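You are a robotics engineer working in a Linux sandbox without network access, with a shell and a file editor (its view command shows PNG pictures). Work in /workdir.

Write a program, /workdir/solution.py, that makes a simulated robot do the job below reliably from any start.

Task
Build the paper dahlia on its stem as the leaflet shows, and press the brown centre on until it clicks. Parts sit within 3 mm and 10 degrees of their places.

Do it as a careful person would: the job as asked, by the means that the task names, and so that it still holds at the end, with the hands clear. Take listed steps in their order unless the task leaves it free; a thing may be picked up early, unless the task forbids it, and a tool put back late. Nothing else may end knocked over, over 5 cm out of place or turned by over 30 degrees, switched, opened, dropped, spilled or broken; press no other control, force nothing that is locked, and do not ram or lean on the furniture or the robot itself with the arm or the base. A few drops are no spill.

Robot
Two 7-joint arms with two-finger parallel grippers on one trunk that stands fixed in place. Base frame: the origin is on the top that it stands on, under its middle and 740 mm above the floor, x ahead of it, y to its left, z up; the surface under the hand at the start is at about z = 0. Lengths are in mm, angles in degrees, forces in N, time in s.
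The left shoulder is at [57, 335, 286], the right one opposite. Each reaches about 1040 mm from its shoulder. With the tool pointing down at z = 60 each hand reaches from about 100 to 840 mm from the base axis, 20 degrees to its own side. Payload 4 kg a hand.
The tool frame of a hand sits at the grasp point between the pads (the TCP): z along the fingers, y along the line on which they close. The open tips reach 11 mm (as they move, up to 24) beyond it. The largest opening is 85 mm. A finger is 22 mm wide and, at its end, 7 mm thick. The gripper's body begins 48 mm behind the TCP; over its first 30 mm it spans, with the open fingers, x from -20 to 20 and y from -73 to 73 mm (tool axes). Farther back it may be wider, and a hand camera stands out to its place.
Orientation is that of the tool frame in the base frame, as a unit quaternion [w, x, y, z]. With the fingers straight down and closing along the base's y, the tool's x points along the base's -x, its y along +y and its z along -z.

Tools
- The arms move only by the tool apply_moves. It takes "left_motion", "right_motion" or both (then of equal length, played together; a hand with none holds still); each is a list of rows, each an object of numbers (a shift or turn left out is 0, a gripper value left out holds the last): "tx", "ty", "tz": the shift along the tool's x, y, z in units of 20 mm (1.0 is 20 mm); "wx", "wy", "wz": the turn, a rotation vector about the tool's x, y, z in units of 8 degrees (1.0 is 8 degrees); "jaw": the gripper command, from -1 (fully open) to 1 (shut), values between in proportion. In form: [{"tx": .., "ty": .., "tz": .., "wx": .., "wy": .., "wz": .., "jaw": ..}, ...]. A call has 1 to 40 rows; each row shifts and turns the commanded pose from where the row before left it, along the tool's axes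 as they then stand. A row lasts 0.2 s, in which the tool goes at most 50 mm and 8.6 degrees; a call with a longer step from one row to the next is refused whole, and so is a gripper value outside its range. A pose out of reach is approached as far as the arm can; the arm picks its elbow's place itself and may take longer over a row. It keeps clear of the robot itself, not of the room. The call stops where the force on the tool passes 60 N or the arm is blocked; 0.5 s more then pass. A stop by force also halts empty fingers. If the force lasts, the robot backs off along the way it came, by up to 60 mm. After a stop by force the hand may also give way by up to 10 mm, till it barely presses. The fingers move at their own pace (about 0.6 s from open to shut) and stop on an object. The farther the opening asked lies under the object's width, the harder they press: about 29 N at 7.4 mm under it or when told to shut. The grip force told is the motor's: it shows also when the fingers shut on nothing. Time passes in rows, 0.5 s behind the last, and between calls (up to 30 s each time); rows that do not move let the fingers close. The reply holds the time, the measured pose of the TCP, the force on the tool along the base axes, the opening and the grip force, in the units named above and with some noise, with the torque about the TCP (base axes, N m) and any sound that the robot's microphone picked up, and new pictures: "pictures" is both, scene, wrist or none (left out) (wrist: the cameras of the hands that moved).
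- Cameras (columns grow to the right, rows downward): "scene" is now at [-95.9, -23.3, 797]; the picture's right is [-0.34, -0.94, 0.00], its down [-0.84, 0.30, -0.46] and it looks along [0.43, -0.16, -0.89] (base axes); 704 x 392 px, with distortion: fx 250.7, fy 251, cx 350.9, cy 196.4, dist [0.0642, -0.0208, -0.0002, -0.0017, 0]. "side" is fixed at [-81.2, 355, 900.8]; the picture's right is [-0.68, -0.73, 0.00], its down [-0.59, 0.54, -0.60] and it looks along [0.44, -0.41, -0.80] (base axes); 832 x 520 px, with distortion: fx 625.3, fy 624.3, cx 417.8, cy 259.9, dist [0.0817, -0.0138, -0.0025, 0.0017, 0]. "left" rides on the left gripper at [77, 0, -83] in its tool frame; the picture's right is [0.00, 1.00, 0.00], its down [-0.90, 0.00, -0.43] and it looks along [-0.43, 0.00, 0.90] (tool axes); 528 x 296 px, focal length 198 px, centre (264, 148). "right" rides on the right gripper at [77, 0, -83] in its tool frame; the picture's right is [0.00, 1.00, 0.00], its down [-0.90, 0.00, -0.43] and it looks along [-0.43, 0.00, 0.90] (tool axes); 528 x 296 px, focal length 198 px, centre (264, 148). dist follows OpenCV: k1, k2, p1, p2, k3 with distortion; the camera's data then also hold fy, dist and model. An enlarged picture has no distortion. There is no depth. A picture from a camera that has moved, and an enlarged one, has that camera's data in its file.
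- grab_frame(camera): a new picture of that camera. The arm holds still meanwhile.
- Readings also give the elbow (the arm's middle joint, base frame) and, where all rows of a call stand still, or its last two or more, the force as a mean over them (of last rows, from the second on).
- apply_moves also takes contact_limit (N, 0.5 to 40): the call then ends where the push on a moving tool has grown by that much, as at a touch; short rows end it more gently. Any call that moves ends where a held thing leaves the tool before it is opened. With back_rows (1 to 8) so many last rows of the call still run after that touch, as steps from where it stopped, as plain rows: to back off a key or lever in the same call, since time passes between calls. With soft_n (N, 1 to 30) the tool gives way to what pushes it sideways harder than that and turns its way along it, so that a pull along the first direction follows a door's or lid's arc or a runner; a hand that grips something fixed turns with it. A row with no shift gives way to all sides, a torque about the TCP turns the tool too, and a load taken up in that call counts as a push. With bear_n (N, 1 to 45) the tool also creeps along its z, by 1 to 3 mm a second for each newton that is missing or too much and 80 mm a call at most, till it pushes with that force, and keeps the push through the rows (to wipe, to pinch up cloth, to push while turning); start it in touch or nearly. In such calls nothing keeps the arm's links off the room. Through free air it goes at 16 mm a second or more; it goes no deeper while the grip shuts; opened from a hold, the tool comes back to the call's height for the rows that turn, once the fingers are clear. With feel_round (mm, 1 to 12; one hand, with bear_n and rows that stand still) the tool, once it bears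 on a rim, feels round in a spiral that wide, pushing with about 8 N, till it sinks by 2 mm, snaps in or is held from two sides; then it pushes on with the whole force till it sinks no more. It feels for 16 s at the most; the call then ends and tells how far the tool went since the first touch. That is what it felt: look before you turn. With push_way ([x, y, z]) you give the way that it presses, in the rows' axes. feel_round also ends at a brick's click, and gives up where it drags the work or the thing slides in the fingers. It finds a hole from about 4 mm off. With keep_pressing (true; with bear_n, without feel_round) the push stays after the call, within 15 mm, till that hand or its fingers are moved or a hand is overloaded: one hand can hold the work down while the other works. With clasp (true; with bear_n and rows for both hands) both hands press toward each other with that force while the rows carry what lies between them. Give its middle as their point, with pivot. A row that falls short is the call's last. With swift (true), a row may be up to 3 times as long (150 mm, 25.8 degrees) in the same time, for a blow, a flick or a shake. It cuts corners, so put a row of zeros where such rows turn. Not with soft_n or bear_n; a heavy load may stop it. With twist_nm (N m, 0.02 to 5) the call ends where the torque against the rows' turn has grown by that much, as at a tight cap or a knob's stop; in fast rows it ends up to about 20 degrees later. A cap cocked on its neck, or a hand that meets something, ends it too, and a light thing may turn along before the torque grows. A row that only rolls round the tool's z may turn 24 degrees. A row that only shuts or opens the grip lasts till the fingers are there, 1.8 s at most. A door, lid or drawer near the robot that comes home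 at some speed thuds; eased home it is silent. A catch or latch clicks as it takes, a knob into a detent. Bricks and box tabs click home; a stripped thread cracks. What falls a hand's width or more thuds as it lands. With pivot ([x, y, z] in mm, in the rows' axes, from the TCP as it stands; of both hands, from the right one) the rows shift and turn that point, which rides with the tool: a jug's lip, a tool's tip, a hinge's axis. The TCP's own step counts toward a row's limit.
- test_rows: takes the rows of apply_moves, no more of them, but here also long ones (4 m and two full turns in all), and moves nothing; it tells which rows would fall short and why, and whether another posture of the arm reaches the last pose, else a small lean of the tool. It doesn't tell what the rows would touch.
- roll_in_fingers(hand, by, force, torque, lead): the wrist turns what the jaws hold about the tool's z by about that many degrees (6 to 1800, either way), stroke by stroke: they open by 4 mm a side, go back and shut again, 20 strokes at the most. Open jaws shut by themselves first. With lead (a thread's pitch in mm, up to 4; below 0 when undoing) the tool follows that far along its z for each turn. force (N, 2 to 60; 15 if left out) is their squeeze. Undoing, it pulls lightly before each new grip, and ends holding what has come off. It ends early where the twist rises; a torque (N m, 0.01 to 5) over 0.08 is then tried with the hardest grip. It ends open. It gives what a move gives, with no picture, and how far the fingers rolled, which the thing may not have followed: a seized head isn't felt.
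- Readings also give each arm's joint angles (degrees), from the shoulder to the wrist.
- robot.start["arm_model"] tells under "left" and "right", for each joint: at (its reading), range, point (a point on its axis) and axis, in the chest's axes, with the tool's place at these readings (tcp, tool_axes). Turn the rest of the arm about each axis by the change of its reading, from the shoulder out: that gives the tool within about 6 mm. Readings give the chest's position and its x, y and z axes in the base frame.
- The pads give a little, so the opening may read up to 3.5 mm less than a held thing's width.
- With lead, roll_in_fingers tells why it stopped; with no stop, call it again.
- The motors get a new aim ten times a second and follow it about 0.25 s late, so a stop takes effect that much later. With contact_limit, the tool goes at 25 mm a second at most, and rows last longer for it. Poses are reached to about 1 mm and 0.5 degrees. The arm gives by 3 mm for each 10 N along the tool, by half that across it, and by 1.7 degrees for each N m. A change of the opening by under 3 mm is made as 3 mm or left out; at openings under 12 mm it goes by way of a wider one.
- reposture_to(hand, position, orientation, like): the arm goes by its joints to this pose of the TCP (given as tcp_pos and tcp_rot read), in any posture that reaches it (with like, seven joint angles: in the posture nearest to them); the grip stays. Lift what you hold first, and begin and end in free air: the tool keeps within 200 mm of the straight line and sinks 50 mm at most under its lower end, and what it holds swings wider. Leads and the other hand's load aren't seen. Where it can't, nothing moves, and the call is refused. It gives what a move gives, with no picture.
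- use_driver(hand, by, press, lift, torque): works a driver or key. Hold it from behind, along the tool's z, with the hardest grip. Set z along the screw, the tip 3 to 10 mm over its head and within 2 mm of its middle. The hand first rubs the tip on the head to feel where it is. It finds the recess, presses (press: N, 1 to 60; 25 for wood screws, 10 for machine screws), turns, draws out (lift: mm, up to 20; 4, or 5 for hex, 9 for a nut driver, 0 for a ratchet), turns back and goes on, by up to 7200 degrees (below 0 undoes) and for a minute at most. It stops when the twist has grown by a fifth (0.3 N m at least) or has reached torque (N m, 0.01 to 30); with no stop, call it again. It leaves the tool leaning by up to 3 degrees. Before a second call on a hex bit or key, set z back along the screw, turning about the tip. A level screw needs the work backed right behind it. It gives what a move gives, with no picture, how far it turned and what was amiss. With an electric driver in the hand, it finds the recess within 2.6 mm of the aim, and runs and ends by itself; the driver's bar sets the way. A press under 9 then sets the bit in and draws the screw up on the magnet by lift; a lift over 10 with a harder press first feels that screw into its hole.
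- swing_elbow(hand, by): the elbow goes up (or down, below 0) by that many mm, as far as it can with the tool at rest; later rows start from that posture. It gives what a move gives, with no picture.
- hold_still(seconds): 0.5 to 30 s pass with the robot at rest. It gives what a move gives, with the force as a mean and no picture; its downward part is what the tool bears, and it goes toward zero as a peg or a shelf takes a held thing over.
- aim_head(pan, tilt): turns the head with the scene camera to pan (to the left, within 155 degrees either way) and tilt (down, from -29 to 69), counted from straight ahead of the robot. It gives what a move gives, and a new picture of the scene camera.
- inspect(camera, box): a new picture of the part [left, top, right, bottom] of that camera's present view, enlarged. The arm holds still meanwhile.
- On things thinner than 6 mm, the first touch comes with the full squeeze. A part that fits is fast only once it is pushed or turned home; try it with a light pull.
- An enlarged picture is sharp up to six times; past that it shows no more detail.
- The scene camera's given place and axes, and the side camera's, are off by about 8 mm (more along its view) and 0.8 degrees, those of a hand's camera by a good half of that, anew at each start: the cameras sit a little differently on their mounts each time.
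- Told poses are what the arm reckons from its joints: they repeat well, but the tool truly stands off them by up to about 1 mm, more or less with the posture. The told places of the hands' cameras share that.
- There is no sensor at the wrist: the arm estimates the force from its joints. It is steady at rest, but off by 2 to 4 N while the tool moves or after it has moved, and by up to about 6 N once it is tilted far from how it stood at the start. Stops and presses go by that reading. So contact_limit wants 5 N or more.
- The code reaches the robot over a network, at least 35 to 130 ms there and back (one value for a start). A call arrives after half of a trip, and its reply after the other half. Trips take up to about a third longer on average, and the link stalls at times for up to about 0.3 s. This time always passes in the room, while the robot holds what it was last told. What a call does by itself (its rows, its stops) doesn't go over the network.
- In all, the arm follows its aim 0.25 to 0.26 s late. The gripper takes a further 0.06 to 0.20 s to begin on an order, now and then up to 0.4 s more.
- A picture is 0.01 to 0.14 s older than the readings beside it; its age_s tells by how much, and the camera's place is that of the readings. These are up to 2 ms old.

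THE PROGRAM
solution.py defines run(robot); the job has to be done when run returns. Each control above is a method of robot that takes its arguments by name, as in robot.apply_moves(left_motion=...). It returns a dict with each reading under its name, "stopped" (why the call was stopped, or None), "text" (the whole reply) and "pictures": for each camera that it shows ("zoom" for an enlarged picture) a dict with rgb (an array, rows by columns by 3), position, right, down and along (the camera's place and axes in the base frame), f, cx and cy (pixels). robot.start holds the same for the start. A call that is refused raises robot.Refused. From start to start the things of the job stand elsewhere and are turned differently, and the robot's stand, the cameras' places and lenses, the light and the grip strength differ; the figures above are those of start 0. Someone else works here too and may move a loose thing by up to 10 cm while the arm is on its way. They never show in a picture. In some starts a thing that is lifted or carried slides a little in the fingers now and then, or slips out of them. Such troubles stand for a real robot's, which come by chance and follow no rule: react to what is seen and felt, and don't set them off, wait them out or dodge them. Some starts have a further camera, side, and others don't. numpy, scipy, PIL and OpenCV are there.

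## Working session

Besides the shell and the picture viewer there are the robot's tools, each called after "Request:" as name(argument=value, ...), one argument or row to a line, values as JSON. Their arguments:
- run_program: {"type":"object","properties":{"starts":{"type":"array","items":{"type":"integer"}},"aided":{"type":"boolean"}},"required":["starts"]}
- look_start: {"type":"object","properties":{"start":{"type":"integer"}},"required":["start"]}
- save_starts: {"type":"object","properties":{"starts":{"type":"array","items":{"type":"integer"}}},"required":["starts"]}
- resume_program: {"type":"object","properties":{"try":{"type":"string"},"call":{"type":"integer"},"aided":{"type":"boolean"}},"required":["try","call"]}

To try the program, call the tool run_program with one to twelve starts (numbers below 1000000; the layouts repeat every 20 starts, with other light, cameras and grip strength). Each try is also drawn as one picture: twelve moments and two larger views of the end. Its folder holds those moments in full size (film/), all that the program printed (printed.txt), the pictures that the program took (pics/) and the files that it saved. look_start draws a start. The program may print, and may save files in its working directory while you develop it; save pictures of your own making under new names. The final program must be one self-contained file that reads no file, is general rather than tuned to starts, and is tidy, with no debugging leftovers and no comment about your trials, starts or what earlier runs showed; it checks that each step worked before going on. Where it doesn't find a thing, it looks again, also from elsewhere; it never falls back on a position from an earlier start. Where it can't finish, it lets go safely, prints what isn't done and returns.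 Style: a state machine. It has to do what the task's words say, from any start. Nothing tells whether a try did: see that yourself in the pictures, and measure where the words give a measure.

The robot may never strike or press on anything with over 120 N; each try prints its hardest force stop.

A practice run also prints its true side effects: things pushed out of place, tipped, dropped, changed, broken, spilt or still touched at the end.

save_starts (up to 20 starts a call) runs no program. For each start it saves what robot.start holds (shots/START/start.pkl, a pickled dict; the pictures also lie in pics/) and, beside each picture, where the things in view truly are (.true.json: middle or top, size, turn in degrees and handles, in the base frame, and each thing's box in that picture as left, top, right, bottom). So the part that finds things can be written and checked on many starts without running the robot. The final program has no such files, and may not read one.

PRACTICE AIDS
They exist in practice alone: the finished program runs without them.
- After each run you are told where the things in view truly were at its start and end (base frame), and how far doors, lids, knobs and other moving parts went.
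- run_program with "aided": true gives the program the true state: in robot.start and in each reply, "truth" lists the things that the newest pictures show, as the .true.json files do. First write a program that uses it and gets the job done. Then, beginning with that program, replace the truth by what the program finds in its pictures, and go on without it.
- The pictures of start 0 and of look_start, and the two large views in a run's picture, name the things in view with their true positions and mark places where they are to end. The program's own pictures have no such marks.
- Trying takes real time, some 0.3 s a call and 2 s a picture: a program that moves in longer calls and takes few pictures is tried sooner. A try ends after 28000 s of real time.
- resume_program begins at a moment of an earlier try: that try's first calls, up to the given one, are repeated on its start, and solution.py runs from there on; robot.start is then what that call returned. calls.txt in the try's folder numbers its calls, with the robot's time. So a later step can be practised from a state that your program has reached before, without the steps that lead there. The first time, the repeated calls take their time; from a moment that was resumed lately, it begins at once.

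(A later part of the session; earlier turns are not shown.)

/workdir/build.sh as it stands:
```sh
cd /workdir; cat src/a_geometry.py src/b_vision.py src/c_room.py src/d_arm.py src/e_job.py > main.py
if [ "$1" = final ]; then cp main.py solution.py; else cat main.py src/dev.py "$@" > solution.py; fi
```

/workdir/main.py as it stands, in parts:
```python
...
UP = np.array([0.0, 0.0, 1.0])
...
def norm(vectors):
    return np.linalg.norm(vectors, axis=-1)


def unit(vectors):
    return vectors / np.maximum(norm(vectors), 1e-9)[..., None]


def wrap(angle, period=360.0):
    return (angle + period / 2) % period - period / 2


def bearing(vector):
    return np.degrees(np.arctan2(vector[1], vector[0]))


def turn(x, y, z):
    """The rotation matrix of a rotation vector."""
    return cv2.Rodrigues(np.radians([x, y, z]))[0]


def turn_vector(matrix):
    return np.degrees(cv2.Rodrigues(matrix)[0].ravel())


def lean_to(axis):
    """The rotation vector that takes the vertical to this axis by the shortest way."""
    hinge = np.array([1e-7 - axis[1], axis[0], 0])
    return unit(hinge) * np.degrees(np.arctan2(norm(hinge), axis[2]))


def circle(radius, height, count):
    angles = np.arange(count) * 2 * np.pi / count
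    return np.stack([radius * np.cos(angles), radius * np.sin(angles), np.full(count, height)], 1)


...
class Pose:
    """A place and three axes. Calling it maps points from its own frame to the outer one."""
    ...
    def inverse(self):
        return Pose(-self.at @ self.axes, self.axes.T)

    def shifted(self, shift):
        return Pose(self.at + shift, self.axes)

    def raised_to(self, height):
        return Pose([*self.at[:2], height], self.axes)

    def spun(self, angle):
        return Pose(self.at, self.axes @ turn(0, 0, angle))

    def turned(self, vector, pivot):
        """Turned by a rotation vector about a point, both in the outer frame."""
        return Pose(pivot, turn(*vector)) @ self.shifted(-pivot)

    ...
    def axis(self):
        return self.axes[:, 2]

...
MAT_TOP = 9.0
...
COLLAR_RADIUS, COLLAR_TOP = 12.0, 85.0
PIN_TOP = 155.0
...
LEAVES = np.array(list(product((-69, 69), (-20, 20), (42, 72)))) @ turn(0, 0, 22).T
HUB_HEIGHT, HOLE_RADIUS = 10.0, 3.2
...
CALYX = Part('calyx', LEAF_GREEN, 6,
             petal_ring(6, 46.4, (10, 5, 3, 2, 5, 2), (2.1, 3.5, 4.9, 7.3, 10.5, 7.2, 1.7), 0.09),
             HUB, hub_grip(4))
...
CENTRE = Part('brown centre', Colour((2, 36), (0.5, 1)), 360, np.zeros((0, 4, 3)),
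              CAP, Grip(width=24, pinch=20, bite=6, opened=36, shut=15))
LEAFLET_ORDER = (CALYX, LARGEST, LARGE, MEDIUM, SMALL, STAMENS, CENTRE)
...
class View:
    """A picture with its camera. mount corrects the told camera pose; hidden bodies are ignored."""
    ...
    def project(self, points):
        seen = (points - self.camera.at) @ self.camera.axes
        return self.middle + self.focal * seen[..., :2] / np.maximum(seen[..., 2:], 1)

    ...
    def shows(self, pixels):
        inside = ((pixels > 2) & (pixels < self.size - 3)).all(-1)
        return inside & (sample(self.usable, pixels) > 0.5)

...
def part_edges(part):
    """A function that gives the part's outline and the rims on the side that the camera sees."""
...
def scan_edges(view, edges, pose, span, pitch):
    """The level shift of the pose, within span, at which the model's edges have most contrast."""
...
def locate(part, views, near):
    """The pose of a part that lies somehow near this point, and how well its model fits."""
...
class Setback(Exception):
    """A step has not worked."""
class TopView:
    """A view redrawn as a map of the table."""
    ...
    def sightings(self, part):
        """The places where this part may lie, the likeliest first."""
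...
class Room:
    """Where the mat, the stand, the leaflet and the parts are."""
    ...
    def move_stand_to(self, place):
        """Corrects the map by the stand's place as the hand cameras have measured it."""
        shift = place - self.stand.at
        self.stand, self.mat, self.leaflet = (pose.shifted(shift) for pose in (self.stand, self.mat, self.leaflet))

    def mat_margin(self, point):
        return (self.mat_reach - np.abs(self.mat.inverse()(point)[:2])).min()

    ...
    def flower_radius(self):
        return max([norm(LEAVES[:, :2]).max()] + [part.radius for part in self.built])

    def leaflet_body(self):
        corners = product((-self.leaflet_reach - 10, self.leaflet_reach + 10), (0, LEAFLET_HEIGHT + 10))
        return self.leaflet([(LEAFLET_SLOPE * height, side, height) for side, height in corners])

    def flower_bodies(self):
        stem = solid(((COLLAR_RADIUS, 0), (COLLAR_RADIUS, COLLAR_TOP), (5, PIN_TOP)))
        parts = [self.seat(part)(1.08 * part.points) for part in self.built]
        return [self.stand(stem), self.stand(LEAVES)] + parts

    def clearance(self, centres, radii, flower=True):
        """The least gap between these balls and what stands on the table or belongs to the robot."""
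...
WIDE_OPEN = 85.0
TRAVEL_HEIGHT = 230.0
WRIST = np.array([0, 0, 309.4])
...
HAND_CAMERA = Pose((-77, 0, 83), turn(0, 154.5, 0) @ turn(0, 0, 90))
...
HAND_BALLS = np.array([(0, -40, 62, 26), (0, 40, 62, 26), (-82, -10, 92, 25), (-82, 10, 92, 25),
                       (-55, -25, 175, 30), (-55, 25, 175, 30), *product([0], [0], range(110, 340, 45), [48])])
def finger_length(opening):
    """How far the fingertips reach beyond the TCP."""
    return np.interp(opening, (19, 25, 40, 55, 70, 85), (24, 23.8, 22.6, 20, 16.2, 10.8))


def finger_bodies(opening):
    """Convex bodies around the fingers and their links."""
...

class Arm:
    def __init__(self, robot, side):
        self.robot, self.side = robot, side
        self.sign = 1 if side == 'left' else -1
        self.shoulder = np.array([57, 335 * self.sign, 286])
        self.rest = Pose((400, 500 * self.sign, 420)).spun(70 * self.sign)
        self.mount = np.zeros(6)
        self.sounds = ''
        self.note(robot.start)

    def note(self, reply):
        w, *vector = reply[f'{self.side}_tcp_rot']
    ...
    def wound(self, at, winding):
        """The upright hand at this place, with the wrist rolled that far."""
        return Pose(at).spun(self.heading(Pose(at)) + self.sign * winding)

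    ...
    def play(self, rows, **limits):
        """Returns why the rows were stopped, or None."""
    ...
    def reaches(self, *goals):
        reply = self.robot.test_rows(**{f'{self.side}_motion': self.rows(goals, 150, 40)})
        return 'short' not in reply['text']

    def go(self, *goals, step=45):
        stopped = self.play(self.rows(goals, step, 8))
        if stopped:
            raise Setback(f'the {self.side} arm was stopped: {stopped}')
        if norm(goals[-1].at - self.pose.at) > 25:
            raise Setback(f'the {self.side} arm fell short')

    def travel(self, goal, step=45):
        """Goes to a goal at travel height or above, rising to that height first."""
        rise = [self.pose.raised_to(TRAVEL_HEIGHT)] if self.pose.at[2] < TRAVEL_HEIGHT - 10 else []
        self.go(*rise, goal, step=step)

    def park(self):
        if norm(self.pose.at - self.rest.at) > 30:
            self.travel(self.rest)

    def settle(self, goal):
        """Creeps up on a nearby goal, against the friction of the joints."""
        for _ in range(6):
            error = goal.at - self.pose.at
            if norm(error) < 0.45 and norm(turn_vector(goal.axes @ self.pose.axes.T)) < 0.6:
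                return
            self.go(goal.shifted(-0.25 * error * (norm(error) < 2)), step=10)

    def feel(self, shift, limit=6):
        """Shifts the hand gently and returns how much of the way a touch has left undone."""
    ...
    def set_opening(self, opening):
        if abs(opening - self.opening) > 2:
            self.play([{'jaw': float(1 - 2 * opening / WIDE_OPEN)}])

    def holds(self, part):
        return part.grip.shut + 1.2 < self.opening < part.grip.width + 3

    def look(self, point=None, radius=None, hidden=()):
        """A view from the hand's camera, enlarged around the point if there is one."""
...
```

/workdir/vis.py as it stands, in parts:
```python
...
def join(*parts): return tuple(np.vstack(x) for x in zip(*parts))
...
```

```bash
cd /workdir; python3 - <<'EOF'
p='src/d_arm.py'; s=open(p).read()
s=s.replace('''        self.mount = np.zeros(6)
        self.sounds = \'\'
''','''        self.mount = np.zeros(6)
        self.bias = np.zeros(3)
        self.sounds = \'\'
''')
s=s.replace('''class Arm:
    def __init__''','''class Arm:
    """One arm. mount corrects its camera's pose, and bias is how far off it reckons the stem to be."""

    def __init__''')
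s=s.replace('''        if norm(goals[-1].at - self.pose.at) > 25:
''','''        error = self.pose.inverse() @ goals[-1]
        if norm(error.at) > 25 or norm(turn_vector(error.axes)) > 10:
''')
open(p,'w').write(s)
EOF
cat > src/e_job.py <<'EOF'

# ---------------------------------------------------------------------------------------------
# The job
# ---------------------------------------------------------------------------------------------

class State(Enum):
    SURVEY = auto()
    CALIBRATE = auto()
    FIND = auto()
    EXAMINE = auto()
    GRASP = auto()
    LIFT = auto()
    SET_DOWN = auto()
    ALIGN = auto()
    THREAD = auto()
    SEAT = auto()
    VERIFY = auto()
    REGRIP = auto()
    PRESS = auto()
    RECOVER = auto()
    DONE = auto()
    GIVEN_UP = auto()


MOST_SETBACKS = 12
GOOD_SHARE, SURE_SHARE = 0.62, 0.8
MOST_SKEW = 14.0
MOST_LEAN = 58.0
MOST_MISTURN = 4.0
WORKING_WINDING = 100.0
BACK_OFF = 45.0
GRASP_SKEWS = (0, 4, 8, 12, 16, 20, 25, 30, 35, 40, 45, 50, 60, 75, 90)
PRESSES = (25, 32, 40)
CALIBRATION_SHOTS = ((85, (0, 0, 40)), (45, (50, 0, 60)), (85, (0, 60, 60)), (85, (0, -60, 60)),
                     (130, (0, 0, 40)), (175, (50, 0, 100)), (225, (0, 0, 40)))
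SEARCH_SHOTS = ((260, 420, 150), (300, 150, 240), (380, 170, 120), (200, 60, 60))


def grasp_of(part, spin, skew):
    """The hand's pose in the part's frame: spun about its axis and skewed about the closing line."""
    grip = part.grip
    pinch = Pose(UP * grip.pinch, turn(0, 0, spin) @ turn(0, skew, 0))
    return pinch @ Pose(UP * (finger_length(grip.width) - grip.bite))


def way_down(hand, direction):
    """From travel height to the hand's pose, the last stretch against this direction."""
    before = hand.shifted(BACK_OFF * direction)
    return before.raised_to(max(TRAVEL_HEIGHT, before.at[2])), before, hand


class Builder:
    """The state machine. Each state is a method that returns the next state.

    found is the pose in which the present part was last seen lying, held its pose in the hand.
    """

    def __init__(self, robot):
        self.robot = robot
        self.arms = [Arm(robot, 'left'), Arm(robot, 'right')]
        self.arm = self.arms[0]
        self.room = None
        self.calibrated = False
        self.scene_shift = np.zeros(3)
        self.todo = list(LEAFLET_ORDER)
        self.setbacks = 0
        self.misses = 0
        self.leads = iter(())
        self.found = None
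        self.held = None

    @property
    def part(self):
        return self.todo[0]

    def run(self):
        state = State.SURVEY
        while state not in (State.DONE, State.GIVEN_UP):
            try:
                state = getattr(self, state.name.lower())()
            except (Setback, self.robot.Refused) as setback:
                print(f'{self.part.name}, {state.name.lower()}: {setback}')
                self.setbacks += 1
                state = State.RECOVER
            if self.setbacks > MOST_SETBACKS:
                state = State.GIVEN_UP
        self.withdraw()
        if state is State.DONE:
            print('The dahlia is built and its centre has clicked on.')
        else:
            print('Not done: ' + ', '.join(part.name for part in self.todo))

    # States ------------------------------------------------------------------------------------

    def survey(self):
        self.room = Room(self.look_from_head())
        return State.CALIBRATE

    def calibrate(self):
        """Each hand looks at the stem from several sides, to learn its place and its camera's mount."""
        rough, places = self.room.stand, []
        for arm in self.arms:
            self.use(arm)
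            arm.mount = np.zeros(6)
            arm.travel(arm.wound(rough(UP * (PIN_TOP + 150)), 85))
            views = [arm.look(rough(UP * 95), 110)]
            rough = scan_edges(views[0], stand_edges, rough, 36, 2)
            for winding, shift in CALIBRATION_SHOTS:
                arm.go(arm.wound(rough(UP * PIN_TOP), winding) @ Pose(shift))
                views.append(arm.look(rough(UP * (PIN_TOP - 25)), 35))
            arm.mount, rough, share = calibrate(views, rough)
            if share < 0.45:
                raise Setback('the views of the stem do not agree')
            places.append(rough.at)
        if norm(places[0] - places[1]) > 6:
            raise Setback('the hands do not agree on the place of the stem')
        middle = np.mean(places, 0)
        for arm, place in zip(self.arms, places):
            arm.bias = place - middle
        self.scene_shift = middle - self.room.stand.at
        self.room.move_stand_to(middle)
        self.calibrated = True
        return State.FIND

    def find(self):
        top = TopView(self.look_from_head(self.fixtures()))
        others = {part: top.sightings(part) for part in self.todo[1:]}
        self.room.loose = {part: places[0] for part, places in others.items() if places}
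        self.leads = self.search(top)
        return State.EXAMINE

    def examine(self):
        """Measures the part from two sides at the next place where it may be."""
        lead = next(self.leads, None)
        if lead is None:
            raise Setback('it is nowhere in sight')
        hands = self.choose(self.viewpoints(lead))
        if not hands:
            return State.EXAMINE
        hidden = self.fixtures() if lead[2] < COLLAR_TOP else self.lookalikes()
        self.arm.set_opening(WIDE_OPEN)
        views = []
        for hand in hands:
            self.arm.travel(hand)
            views.append(self.arm.look(lead, self.part.radius + 25, hidden))
        self.found, share = locate(self.part, views, lead)
        if share < GOOD_SHARE:
            return State.EXAMINE
        return State.VERIFY if self.on_stem(self.found) else State.GRASP

    def grasp(self):
        """Hovers over the part, sees it once more, and feels its way down onto it."""
        way = self.choose(self.grasp_options())
        if not way:
            raise Setback('no hand can get at it')
        arm, part, grasp = self.arm, self.part, self.found.inverse() @ way[-1]
        arm.set_opening(part.grip.opened)
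        arm.go(*way[:-1])

        view = arm.look(self.found(part.middle), part.radius + 12)
        guesses = [self.found.shifted([x, y, 0]) for x, y in product((-3, 0, 3), repeat=2)]
        pose, share = match(part, [view], guesses)
        if share < GOOD_SHARE:
            raise Setback('it has moved')

        hand = self.spun_like(pose, self.found) @ grasp
        arm.settle(hand.shifted(BACK_OFF * hand.axis))
        if arm.feel(hand.shifted(8 * hand.axis).at - arm.pose.at) > 3:
            raise Setback('something is in the way of the fingers')
        self.close_on(pose, hand)
        return State.LIFT

    def lift(self):
        arm = self.arm
        way = [arm.pose.shifted(UP * 55)]
        outward = (self.found.at - self.room.stand.at) * [1, 1, 0]
        overhang = self.room.flower_radius() + self.part.radius + 12 - norm(outward)
        if overhang > 0 and self.found.at[2] < COLLAR_TOP:
            way = [arm.pose.shifted(UP * 20), arm.pose.shifted(UP * 30 + overhang * unit(outward))]
        arm.go(*way, step=12)
        arm.go(arm.pose.raised_to(max(TRAVEL_HEIGHT, arm.pose.at[2])), step=30)
        self.measure_held()
        return State.SET_DOWN if self.held.tilt > MOST_SKEW else State.ALIGN

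    def set_down(self):
        """Puts a badly held part on a free spot of the mat, from where it can be taken straight."""
        self.setbacks += 1
        way = self.choose(self.set_down_options())
        if not way:
            raise Setback('there is no place to put it down')
        self.arm.go(*way[:-1], step=25)
        self.arm.feel(way[-1].at - UP - self.arm.pose.at, limit=5)
        self.let_go()
        return State.FIND

    def align(self):
        """Brings the hole over the pin's tip, with the petals pointing as the leaflet shows."""
        arm = self.arm
        dodge = turn(0, 0, 120 * self.misses) @ [1.5 * (self.misses > 1), 0, 0]
        over = self.room.stand(UP * (PIN_TOP + 10)) + arm.bias + dodge
        hand = self.hand_for(over, arm.wound(over, WORKING_WINDING))
        arm.travel(hand.raised_to(max(TRAVEL_HEIGHT, hand.at[2] + 20)), step=30)
        for _ in range(6):
            arm.settle(self.hand_for(over, arm.pose))
            pose = self.measure_held()
            if self.held.tilt > MOST_SKEW + 6:
                return State.SET_DOWN
            if norm((pose.at - over)[:2]) < 0.7 and pose.tilt < 2 and abs(self.misturn(pose)) < 2:
                return State.THREAD
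        raise Setback('it does not come to rest over the pin')

    def thread(self):
        arm, seat = self.arm, self.room.seat(self.part)
        left = arm.feel(UP * (seat.at[2] + 4 - (arm.pose @ self.held).at[2]), limit=8)
        self.check_held()
        if left > 4:
            self.misses += 1
            raise Setback('it does not slide down the pin')
        return State.SEAT

    def seat(self):
        """Turns the part true just above its seat, lowers it and lets go."""
        arm, seat = self.arm, self.room.seat(self.part)
        for _ in range(3):
            self.found = self.measure_held()
            if abs(self.misturn(self.found)) < 1.5:
                break
            arm.go(arm.pose.turned(-UP * self.misturn(self.found), self.found.at), step=2)
        arm.feel(UP * (seat.at[2] - 0.5 - self.found.at[2]))
        self.let_go()
        return State.VERIFY

    def verify(self):
        """Sees from above that the part sits at its height and points the right way."""
        arm, part, seat = self.arm, self.part, self.room.seat(self.part)
        arm.travel(arm.wound(seat.at + UP * 150, WORKING_WINDING))
        arm.set_opening(WIDE_OPEN)
        view = arm.look(seat(part.middle), part.radius + 15)
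        guesses = [seat.shifted(arm.bias).spun(spin) for spin in np.arange(0, part.period, 6)]
        self.found, share = match(part, [view], [self.found, *guesses])
        if share < GOOD_SHARE or not self.on_stem(self.found):
            raise Setback('it is not on the stem')
        too_high = self.found.at[2] > seat.at[2] + (2.5 if part.is_ring else 5)
        if too_high or abs(self.misturn(self.found)) > MOST_MISTURN:
            return State.REGRIP
        if part is CENTRE and not self.heard_click():
            return State.PRESS
        self.room.built.append(self.todo.pop(0))
        self.setbacks = self.misses = 0
        return State.FIND if self.todo else State.DONE

    def regrip(self):
        """Takes hold again of a part that sits too high on the stem or is turned wrongly."""
        self.setbacks += 1
        arm = self.arm
        hand = Pose(self.found.at + grasp_of(self.part, 0, 0).at, arm.pose.axes)
        arm.set_opening(self.part.grip.opened)
        arm.settle(hand.raised_to(self.room.stand.at[2] + PIN_TOP + BACK_OFF + 15))
        if arm.feel(hand.shifted(8 * UP).at - arm.pose.at) > 3:
            raise Setback('something is in the way of the fingers')
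        self.close_on(self.found, hand)
        return State.THREAD

    def press(self):
        """Presses on the top of the centre with the shut fingertips until it clicks."""
        arm = self.arm
        arm.set_opening(0)
        arm.settle(Pose(self.found(UP * (CENTRE.height + finger_length(0) + 8)), arm.pose.axes))
        arm.feel(-11 * UP)
        for force in PRESSES:
            if not self.heard_click():
                arm.play([{'tz': 0.0}] * 6, bear_n=force)
        arm.go(arm.pose.shifted(UP * BACK_OFF), step=10)
        if not self.heard_click():
            raise Setback('it has not clicked')
        return State.VERIFY

    def recover(self):
        """Gets the hand clear and picks the job up where it stands."""
        arm = self.arm
        if self.held is not None and arm.holds(self.part):
            arm.go(arm.pose.raised_to(max(TRAVEL_HEIGHT, arm.pose.at[2])), step=8)
            return State.ALIGN if self.setbacks % 4 else State.SET_DOWN
        self.held = None
        if arm.pose.at[2] < TRAVEL_HEIGHT - 10:
            arm.go(arm.pose.shifted(BACK_OFF * arm.pose.axis), step=10)
        return State.FIND if self.calibrated else State.SURVEY

    def withdraw(self):
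        """Gets clear, puts down what is still held, and parks both arms."""
        steps = [self.recover] if self.todo else []
        if self.held is not None and self.arm.holds(self.part):
            steps.append(self.set_down)
        for step in steps + [arm.park for arm in self.arms]:
            try:
                step()
            except (Setback, self.robot.Refused) as setback:
                print(f'While withdrawing: {setback}')

    # Looking -----------------------------------------------------------------------------------

    def look_from_head(self, hidden=()):
        for arm in self.arms:
            arm.park()
        pan = (0, 12, -12)[self.setbacks % 3]
        whole = View(self.robot.aim_head(pan=pan, tilt=60)['pictures']['scene'])
        middle, half = whole.project(np.array([330, 0, 0])), whole.focal * [0.85, 0.45]
        box = np.clip([middle - half, middle + half], 0, whole.size).round().astype(int)
        picture = self.robot.inspect(camera='scene', box=box.ravel().tolist())['pictures']['zoom']
        return View(picture, np.append(self.scene_shift @ whole.camera.axes, np.zeros(3)), hidden)

    def fixtures(self):
        """The bodies that no loose part on the table can be seen through."""
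        return [self.room.leaflet_body(), *self.room.flower_bodies()]

    def lookalikes(self):
        """The bodies that share a colour with the part."""
        leaves = [self.room.stand(LEAVES)] if self.part is CALYX else []
        return [self.room.leaflet_body(), *leaves]

    def search(self, top):
        """Yields places to examine: those seen from the head, the flower, those seen from the hands."""
        yield from top.sightings(self.part)[:3]
        yield self.room.seat(self.part)(UP * 20)
        for arm, (x, y, winding) in product(self.arms, SEARCH_SHOTS):
            self.use(arm).travel(arm.wound((x, y * arm.sign, 320), winding))
            arm.set_opening(WIDE_OPEN)
            yield from TopView(arm.look(hidden=self.fixtures())).sightings(self.part)[:2]

    def measure_held(self):
        """Sees how the part sits in the fingers, and returns its pose."""
        arm, part = self.arm, self.part
        self.check_held()
        view = arm.look((arm.pose @ self.held)(part.middle), part.radius + 15)
        self.check_held()

        def guesses(slides, skews, spins):
            pinch = self.held(UP * part.grip.pinch)
            return [arm.pose @ self.held.turned([0, skew, 0], pinch).shifted([slide, 0, 0]).spun(spin)
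                    for slide, skew, spin in product(slides, skews, spins if part.is_ring else [0])]

        fit = match(part, [view], guesses([0], (0, -6, 6), (0, -7, 7)))
        if fit[1] < SURE_SHARE:
            wider = guesses((-4, 4), (0, -10, 10, -22, 22), np.arange(0, part.period, 10))
            fit = max(fit, match(part, [view], wider), key=lambda fit: fit[1])
        pose, share = fit
        if share < GOOD_SHARE:
            raise Setback('it is not in the fingers as it should be')
        self.held = arm.pose.inverse() @ pose
        return pose

    def on_stem(self, pose):
        x, y, z = self.room.stand.inverse()(pose.at)
        return np.hypot(x, y) < 5 and COLLAR_TOP - 5 < z < PIN_TOP and pose.tilt < 15

    def misturn(self, pose):
        return wrap(pose.yaw - self.room.stand.yaw, self.part.period)

    def spun_like(self, pose, other):
        """The same pose of the part, spun about its axis to be as near to the other as can be."""
        spin = (pose.inverse() @ other).yaw
        return pose.spun(spin - wrap(spin, self.part.period))

    def heard_click(self):
        return any(word in arm.sounds for arm in self.arms for word in ('click', 'snap'))

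    # Handling ----------------------------------------------------------------------------------

    def use(self, arm):
        if arm is not self.arm:
            self.arm.park()
            self.arm = arm
        return arm

    def close_on(self, pose, hand):
        """Feels the last few mm down to the hand's pose, and grips the part that lies at pose."""
        arm, grip = self.arm, self.part.grip
        arm.settle(hand.shifted(8 * hand.axis))
        if arm.feel(-8 * hand.axis, limit=5) > grip.bite:
            raise Setback('the fingers do not get deep enough')
        arm.set_opening(grip.shut)
        if not arm.holds(self.part):
            arm.set_opening(grip.opened)
            raise Setback('the fingers have not closed on it')
        self.held = arm.pose.inverse() @ pose

    def check_held(self):
        if not self.arm.holds(self.part):
            raise Setback('it has left the fingers')

    def let_go(self):
        arm, grip = self.arm, self.part.grip
        arm.set_opening(min(grip.opened, grip.width + 7))
        self.held = None
        arm.go(arm.pose.shifted(BACK_OFF * arm.pose.axis), step=8)

    def hand_for(self, place, like):
        """The hand's pose, as near in turn to like as can be, that holds the part true at a place."""
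        return self.spun_like(Pose(place, self.room.stand.axes), like @ self.held) @ self.held.inverse()

    # Planning: each option is a cost, an arm and a way of hand poses ---------------------------

    def viewpoints(self, lead):
        """Pairs of poses over a place, for a hand that can also get down there and sees past the flower."""
        above = [*lead[:2], max(TRAVEL_HEIGHT, lead[2] + 110)]
        for arm, winding in product(self.arms, range(50, 240, 20)):
            hands = [arm.wound(above, winding + more) for more in (0, 80)]
            cameras = np.array([hand(HAND_CAMERA.at) for hand in hands])
            outlook = min(norm((cameras - self.room.stand.at)[:, :2]).min(), 220)
            cramped = np.clip(25 - arm.slack(Pose(lead + UP * 20)), 0, 30)
            yield 0.1 * (cramped - outlook), arm, hands

    def grasp_options(self):
        part, pose = self.part, self.found
        level_pinch = bearing(np.cross(UP, pose.axis) @ pose.axes) - 90 if pose.tilt > 3 else 0
        floor = pose(part.points)[:, 2].min()
        fingers = np.vstack(finger_bodies(part.grip.width)[:2])
        skews = sorted({way * skew for skew in GRASP_SKEWS for way in (1, -1)
                        if skew <= 20 or part.grip.pinch > HUB_HEIGHT})
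        for spin, skew in product(range(0, 360, 15), skews):
            hand = pose @ grasp_of(part, level_pinch + spin, skew)
            if hand(fingers)[:, 2].min() > floor - 2:
                for arm in self.arms:
                    yield abs(skew) + 10 * (abs(skew) > MOST_SKEW), arm, way_down(hand, hand.axis)

    def set_down_options(self):
        """Best upright, else on its side with the fingers level, else however it hangs."""
        part, room, held = self.part, self.room, self.held
        level_pinch = held.inverse() @ Pose(axes=turn(0, 0, 0))
        attitudes = [(0, held.inverse()), (200, Pose())]
        if not part.is_ring:
            skew = np.degrees(np.arctan2(held.axis[0], held.axis[2]))
            attitudes.append((100, Pose(axes=turn(0, np.copysign(90, skew) - skew, 0))))
        for x, y in product(range(-300, 301, 50), range(-100, 101, 50)):
            spot = room.mat((x, y, 0))
            gap = room.clearance(np.array([spot + UP * 20, spot + UP * 110]), part.radius)
            if gap < 15 or room.mat_margin(spot) < 30 or norm(spot - room.stand.at) < 150:
                continue
            cost = 0.02 * norm((spot - self.arm.pose.at)[:2]) + 0.1 * max(60 - gap, 0)
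            cost += 0.3 * max(30 - max(arm.slack(Pose(spot + UP * 30)) for arm in self.arms), 0)
            for (extra, attitude), spin in product(attitudes, range(0, 360, 20)):
                hand = Pose().spun(spin) @ attitude
                points = (hand @ held)(part.points)
                under = [*points[:, :2].mean(0), points[:, 2].min()]
                yield cost + extra, self.arm, way_down(hand.shifted(spot - under), UP)

    def awkwardness(self, arm, way):
        """What it costs that a way runs close to things or to the limits of the arm."""
        slack, winding = min(arm.slack(hand) for hand in way), arm.winding(way[-1])
        if slack < 0 or not 40 < winding < 320 or way[-1].tilt > MOST_LEAN:
            return np.inf
        balls = np.array([hand(HAND_BALLS[:, :3]) for hand in way])
        centres = np.vstack([np.linspace(*ends, 5) for ends in zip(balls, balls[1:])])
        gap = min(self.room.clearance(centres, HAND_BALLS[:, 3]).min(),
                  (centres[..., 2] - HAND_BALLS[:, 3]).min() - MAT_TOP)
        if gap < 4:
            return np.inf
        return (0.25 * max(30 - gap, 0) + 0.1 * max(25 - slack, 0) + 0.01 * abs(winding - 150)
                + 0.004 * norm(way[-1].at - arm.shoulder))

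    def choose(self, options):
        """Takes the arm of the cheapest way that is clear and in reach, and returns that way."""
        queue = [(cost, index, False, arm, way) for index, (cost, arm, way) in enumerate(options)]
        heapq.heapify(queue)
        refused = []
        while queue and queue[0][0] < np.inf and len(refused) < 40:
            cost, index, rated, arm, way = heapq.heappop(queue)
            wrist = way[-1](WRIST)
            if not rated:
                heapq.heappush(queue, (cost + self.awkwardness(arm, way), index, True, arm, way))
            elif not any(arm is other and norm(wrist - place) < 12 for other, place in refused):
                if self.use(arm).reaches(*way, *way[-2::-1]):
                    return way
                refused.append((arm, wrist))
        return None


def run(robot):
    Builder(robot).run()
EOF
sed -i '/level_pinch = held.inverse() @ Pose/d' src/e_job.py
cat > src/dev.py <<'EOF'


# ======== development only ========
import time as _time, pickle as _pickle
np.set_printoptions(precision=1, suppress=True, linewidth=200)
_T = {'truth': {}, 't': 0, 'n': 0, 'calls': 0, 'state': '', 'b': None}
_NAMES = {CENTRE.name: 'flower centre'}
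class _Spy:
    def __init__(s, r): s._r = r; s.start = r.start; s.Refused = r.Refused
    def __getattr__(s, n):
        f = getattr(s._r, n)
        def g(**k):
            o = f(**k); _T['calls'] += n != 'test_rows'
            for t in o.get('truth') or []: _T['truth'][t['name']] = t
            _T['t'] = o.get('time', _T['t'])
            if n == 'test_rows' and 'short' in o['text']: print('     test_rows:', o['text'][:230])
            if o.get('stopped') or o.get('heard') or 'short' in o['text'] and n != 'test_rows':
                h = 'left' if 'left_motion' in k else 'right' if 'right_motion' in k else _T['b'].arm.side
                why = (o.get('stopped') or '').replace('the force on the tool changed by as much as was asked', 'touch').split(';')[0]
                print('     #%d t=%s %s stopped=%s heard=%s' % (_T['calls'], _T['t'], n, why[:150], o.get('heard')), o.get(h + '_tcp_pos'), o.get(h + '_ft_force'), 'w', o.get(h + '_width'), [l[:200] for l in o['text'].split('\n') if 'short' in l])
            return o
        return g
def _tr(part):
    t = _T['truth'].get(_NAMES.get(part.name, part.name))
    return '' if not t else ' TRUE c%s yaw %s tilt %s z%s' % (t['centre'], t['yaw'], t['tilt'], t['foot_top_z'])
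def _ps(p): return 'at%s lean%s yaw %.1f' % (p.at, lean_to(p.axis)[:2], p.yaw)
_vinit = View.__init__
def _vi(self, picture, mount=np.zeros(6), hidden=()):
    _vinit(self, picture, mount, hidden); self.args = ({k: v for k, v in picture.items() if k != 'rgb'}, mount, hidden); self.rgb = np.asarray(picture['rgb'], np.uint8)
View.__init__ = _vi
def _save(views, part, pose, extra):
    ims = []
    for view in views:
        im = (255 * (view.image / 255) ** .65).astype(np.uint8)[:, :, ::-1].copy()
        cv2.drawContours(im, cv2.findContours((view.usable < .5).astype(np.uint8), cv2.RETR_LIST, cv2.CHAIN_APPROX_NONE)[0], -1, (255, 0, 0), 1)
        for p in view.project(pose(part_edges(part)(view, pose)[0])): cv2.circle(im, tuple(int(x) for x in np.round(np.clip(p, -1e4, 1e4) * 4)), 3, (255, 255, 0), -1, shift=2)
        ims.append(im)
    _T['n'] += 1; name = 'd%03d_%s_%s' % (_T['n'], _T['state'], part.name.split()[0])
    cv2.imwrite(name + '.jpg', np.vstack(ims), [cv2.IMWRITE_JPEG_QUALITY, 90])
    _pickle.dump(dict(views=[(cv2.imencode('.png', v.rgb)[1], *v.args) for v in views], part=part.name, pose=(pose.at, pose.axes), hand=(_T['b'].arm.pose.at, _T['b'].arm.pose.axes),
                      truth=_T['truth'].get(_NAMES.get(part.name, part.name)), **extra), open(name + '.pkl', 'wb'))
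_match = match
def match(part, views, guesses, *a):
    p, s = _match(part, views, guesses, *a); _save(views, part, p, dict(guess=(guesses[0].at, guesses[0].axes), share=s)); b = _T['b']
    print('   d%03d %.2f' % (_T['n'], s), _ps(p), '| rel ' + _ps(b.arm.pose.inverse() @ p) + ' w %s' % b.arm.opening if b.held is not None else '', _tr(part))
    return p, s
_cal = calibrate
def calibrate(views, rough):
    m, s, sh = _cal(views, rough); print('   mount', np.round(m, 2).tolist(), 'stand', np.round(s.at, 2).tolist(), 'from', rough.at, 'share %.2f' % sh); return m, s, sh
_choose = Builder.choose
def _ch(self, options):
    t0 = _time.process_time(); way = _choose(self, options); arm = self.arm
    if way: print('   choose', arm.side, _ps(way[-1]), 'wind %.0f slack %.0f' % (arm.winding(way[-1]), arm.slack(way[-1])), 'skew %.0f' % (self.found.inverse() @ way[-1]).tilt if _T['state'] == 'grasp' else '', '%.1fs' % (_time.process_time() - t0))
    else: print('   choose: none')
    return way
Builder.choose = _ch
_feel = Arm.feel
def _fe(self, shift, limit=6):
    left = _feel(self, shift, limit); print('   feel', shift, 'left %.1f' % left, self.pose.at); return left
Arm.feel = _fe
def _wrap_state(name):
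    f = getattr(Builder, name)
    def g(self):
        _T['state'] = name; _T['b'] = self; print('[%s] %s #%d t=%s %s' % (name, self.part.name, _T['calls'], _T['t'], self.arm.side)); r = f(self)
        if name == 'survey': print('   mat', _ps(self.room.mat), self.room.mat_reach, 'stand', self.room.stand.at, 'leaflet', _ps(self.room.leaflet), self.room.leaflet_reach)
        return r
    setattr(Builder, name, g)
for _s in State:
    if hasattr(Builder, _s.name.lower()): _wrap_state(_s.name.lower())
def run(robot):
    Builder(_Spy(robot)).run()
EOF
sh build.sh; python3 -c "import solution"; python3 -m pyflakes main.py 2>/dev/null; grep -c . runs/011_start26/calls.txt; grep -c test_rows runs/011_start26/calls.txt
```

```text
704
16
```

```bash
cd /workdir; sed -i "s/_T\['calls'\] += n != 'test_rows'/_T['calls'] += 1/" src/dev.py; sh build.sh
```

```text
(no output)
```

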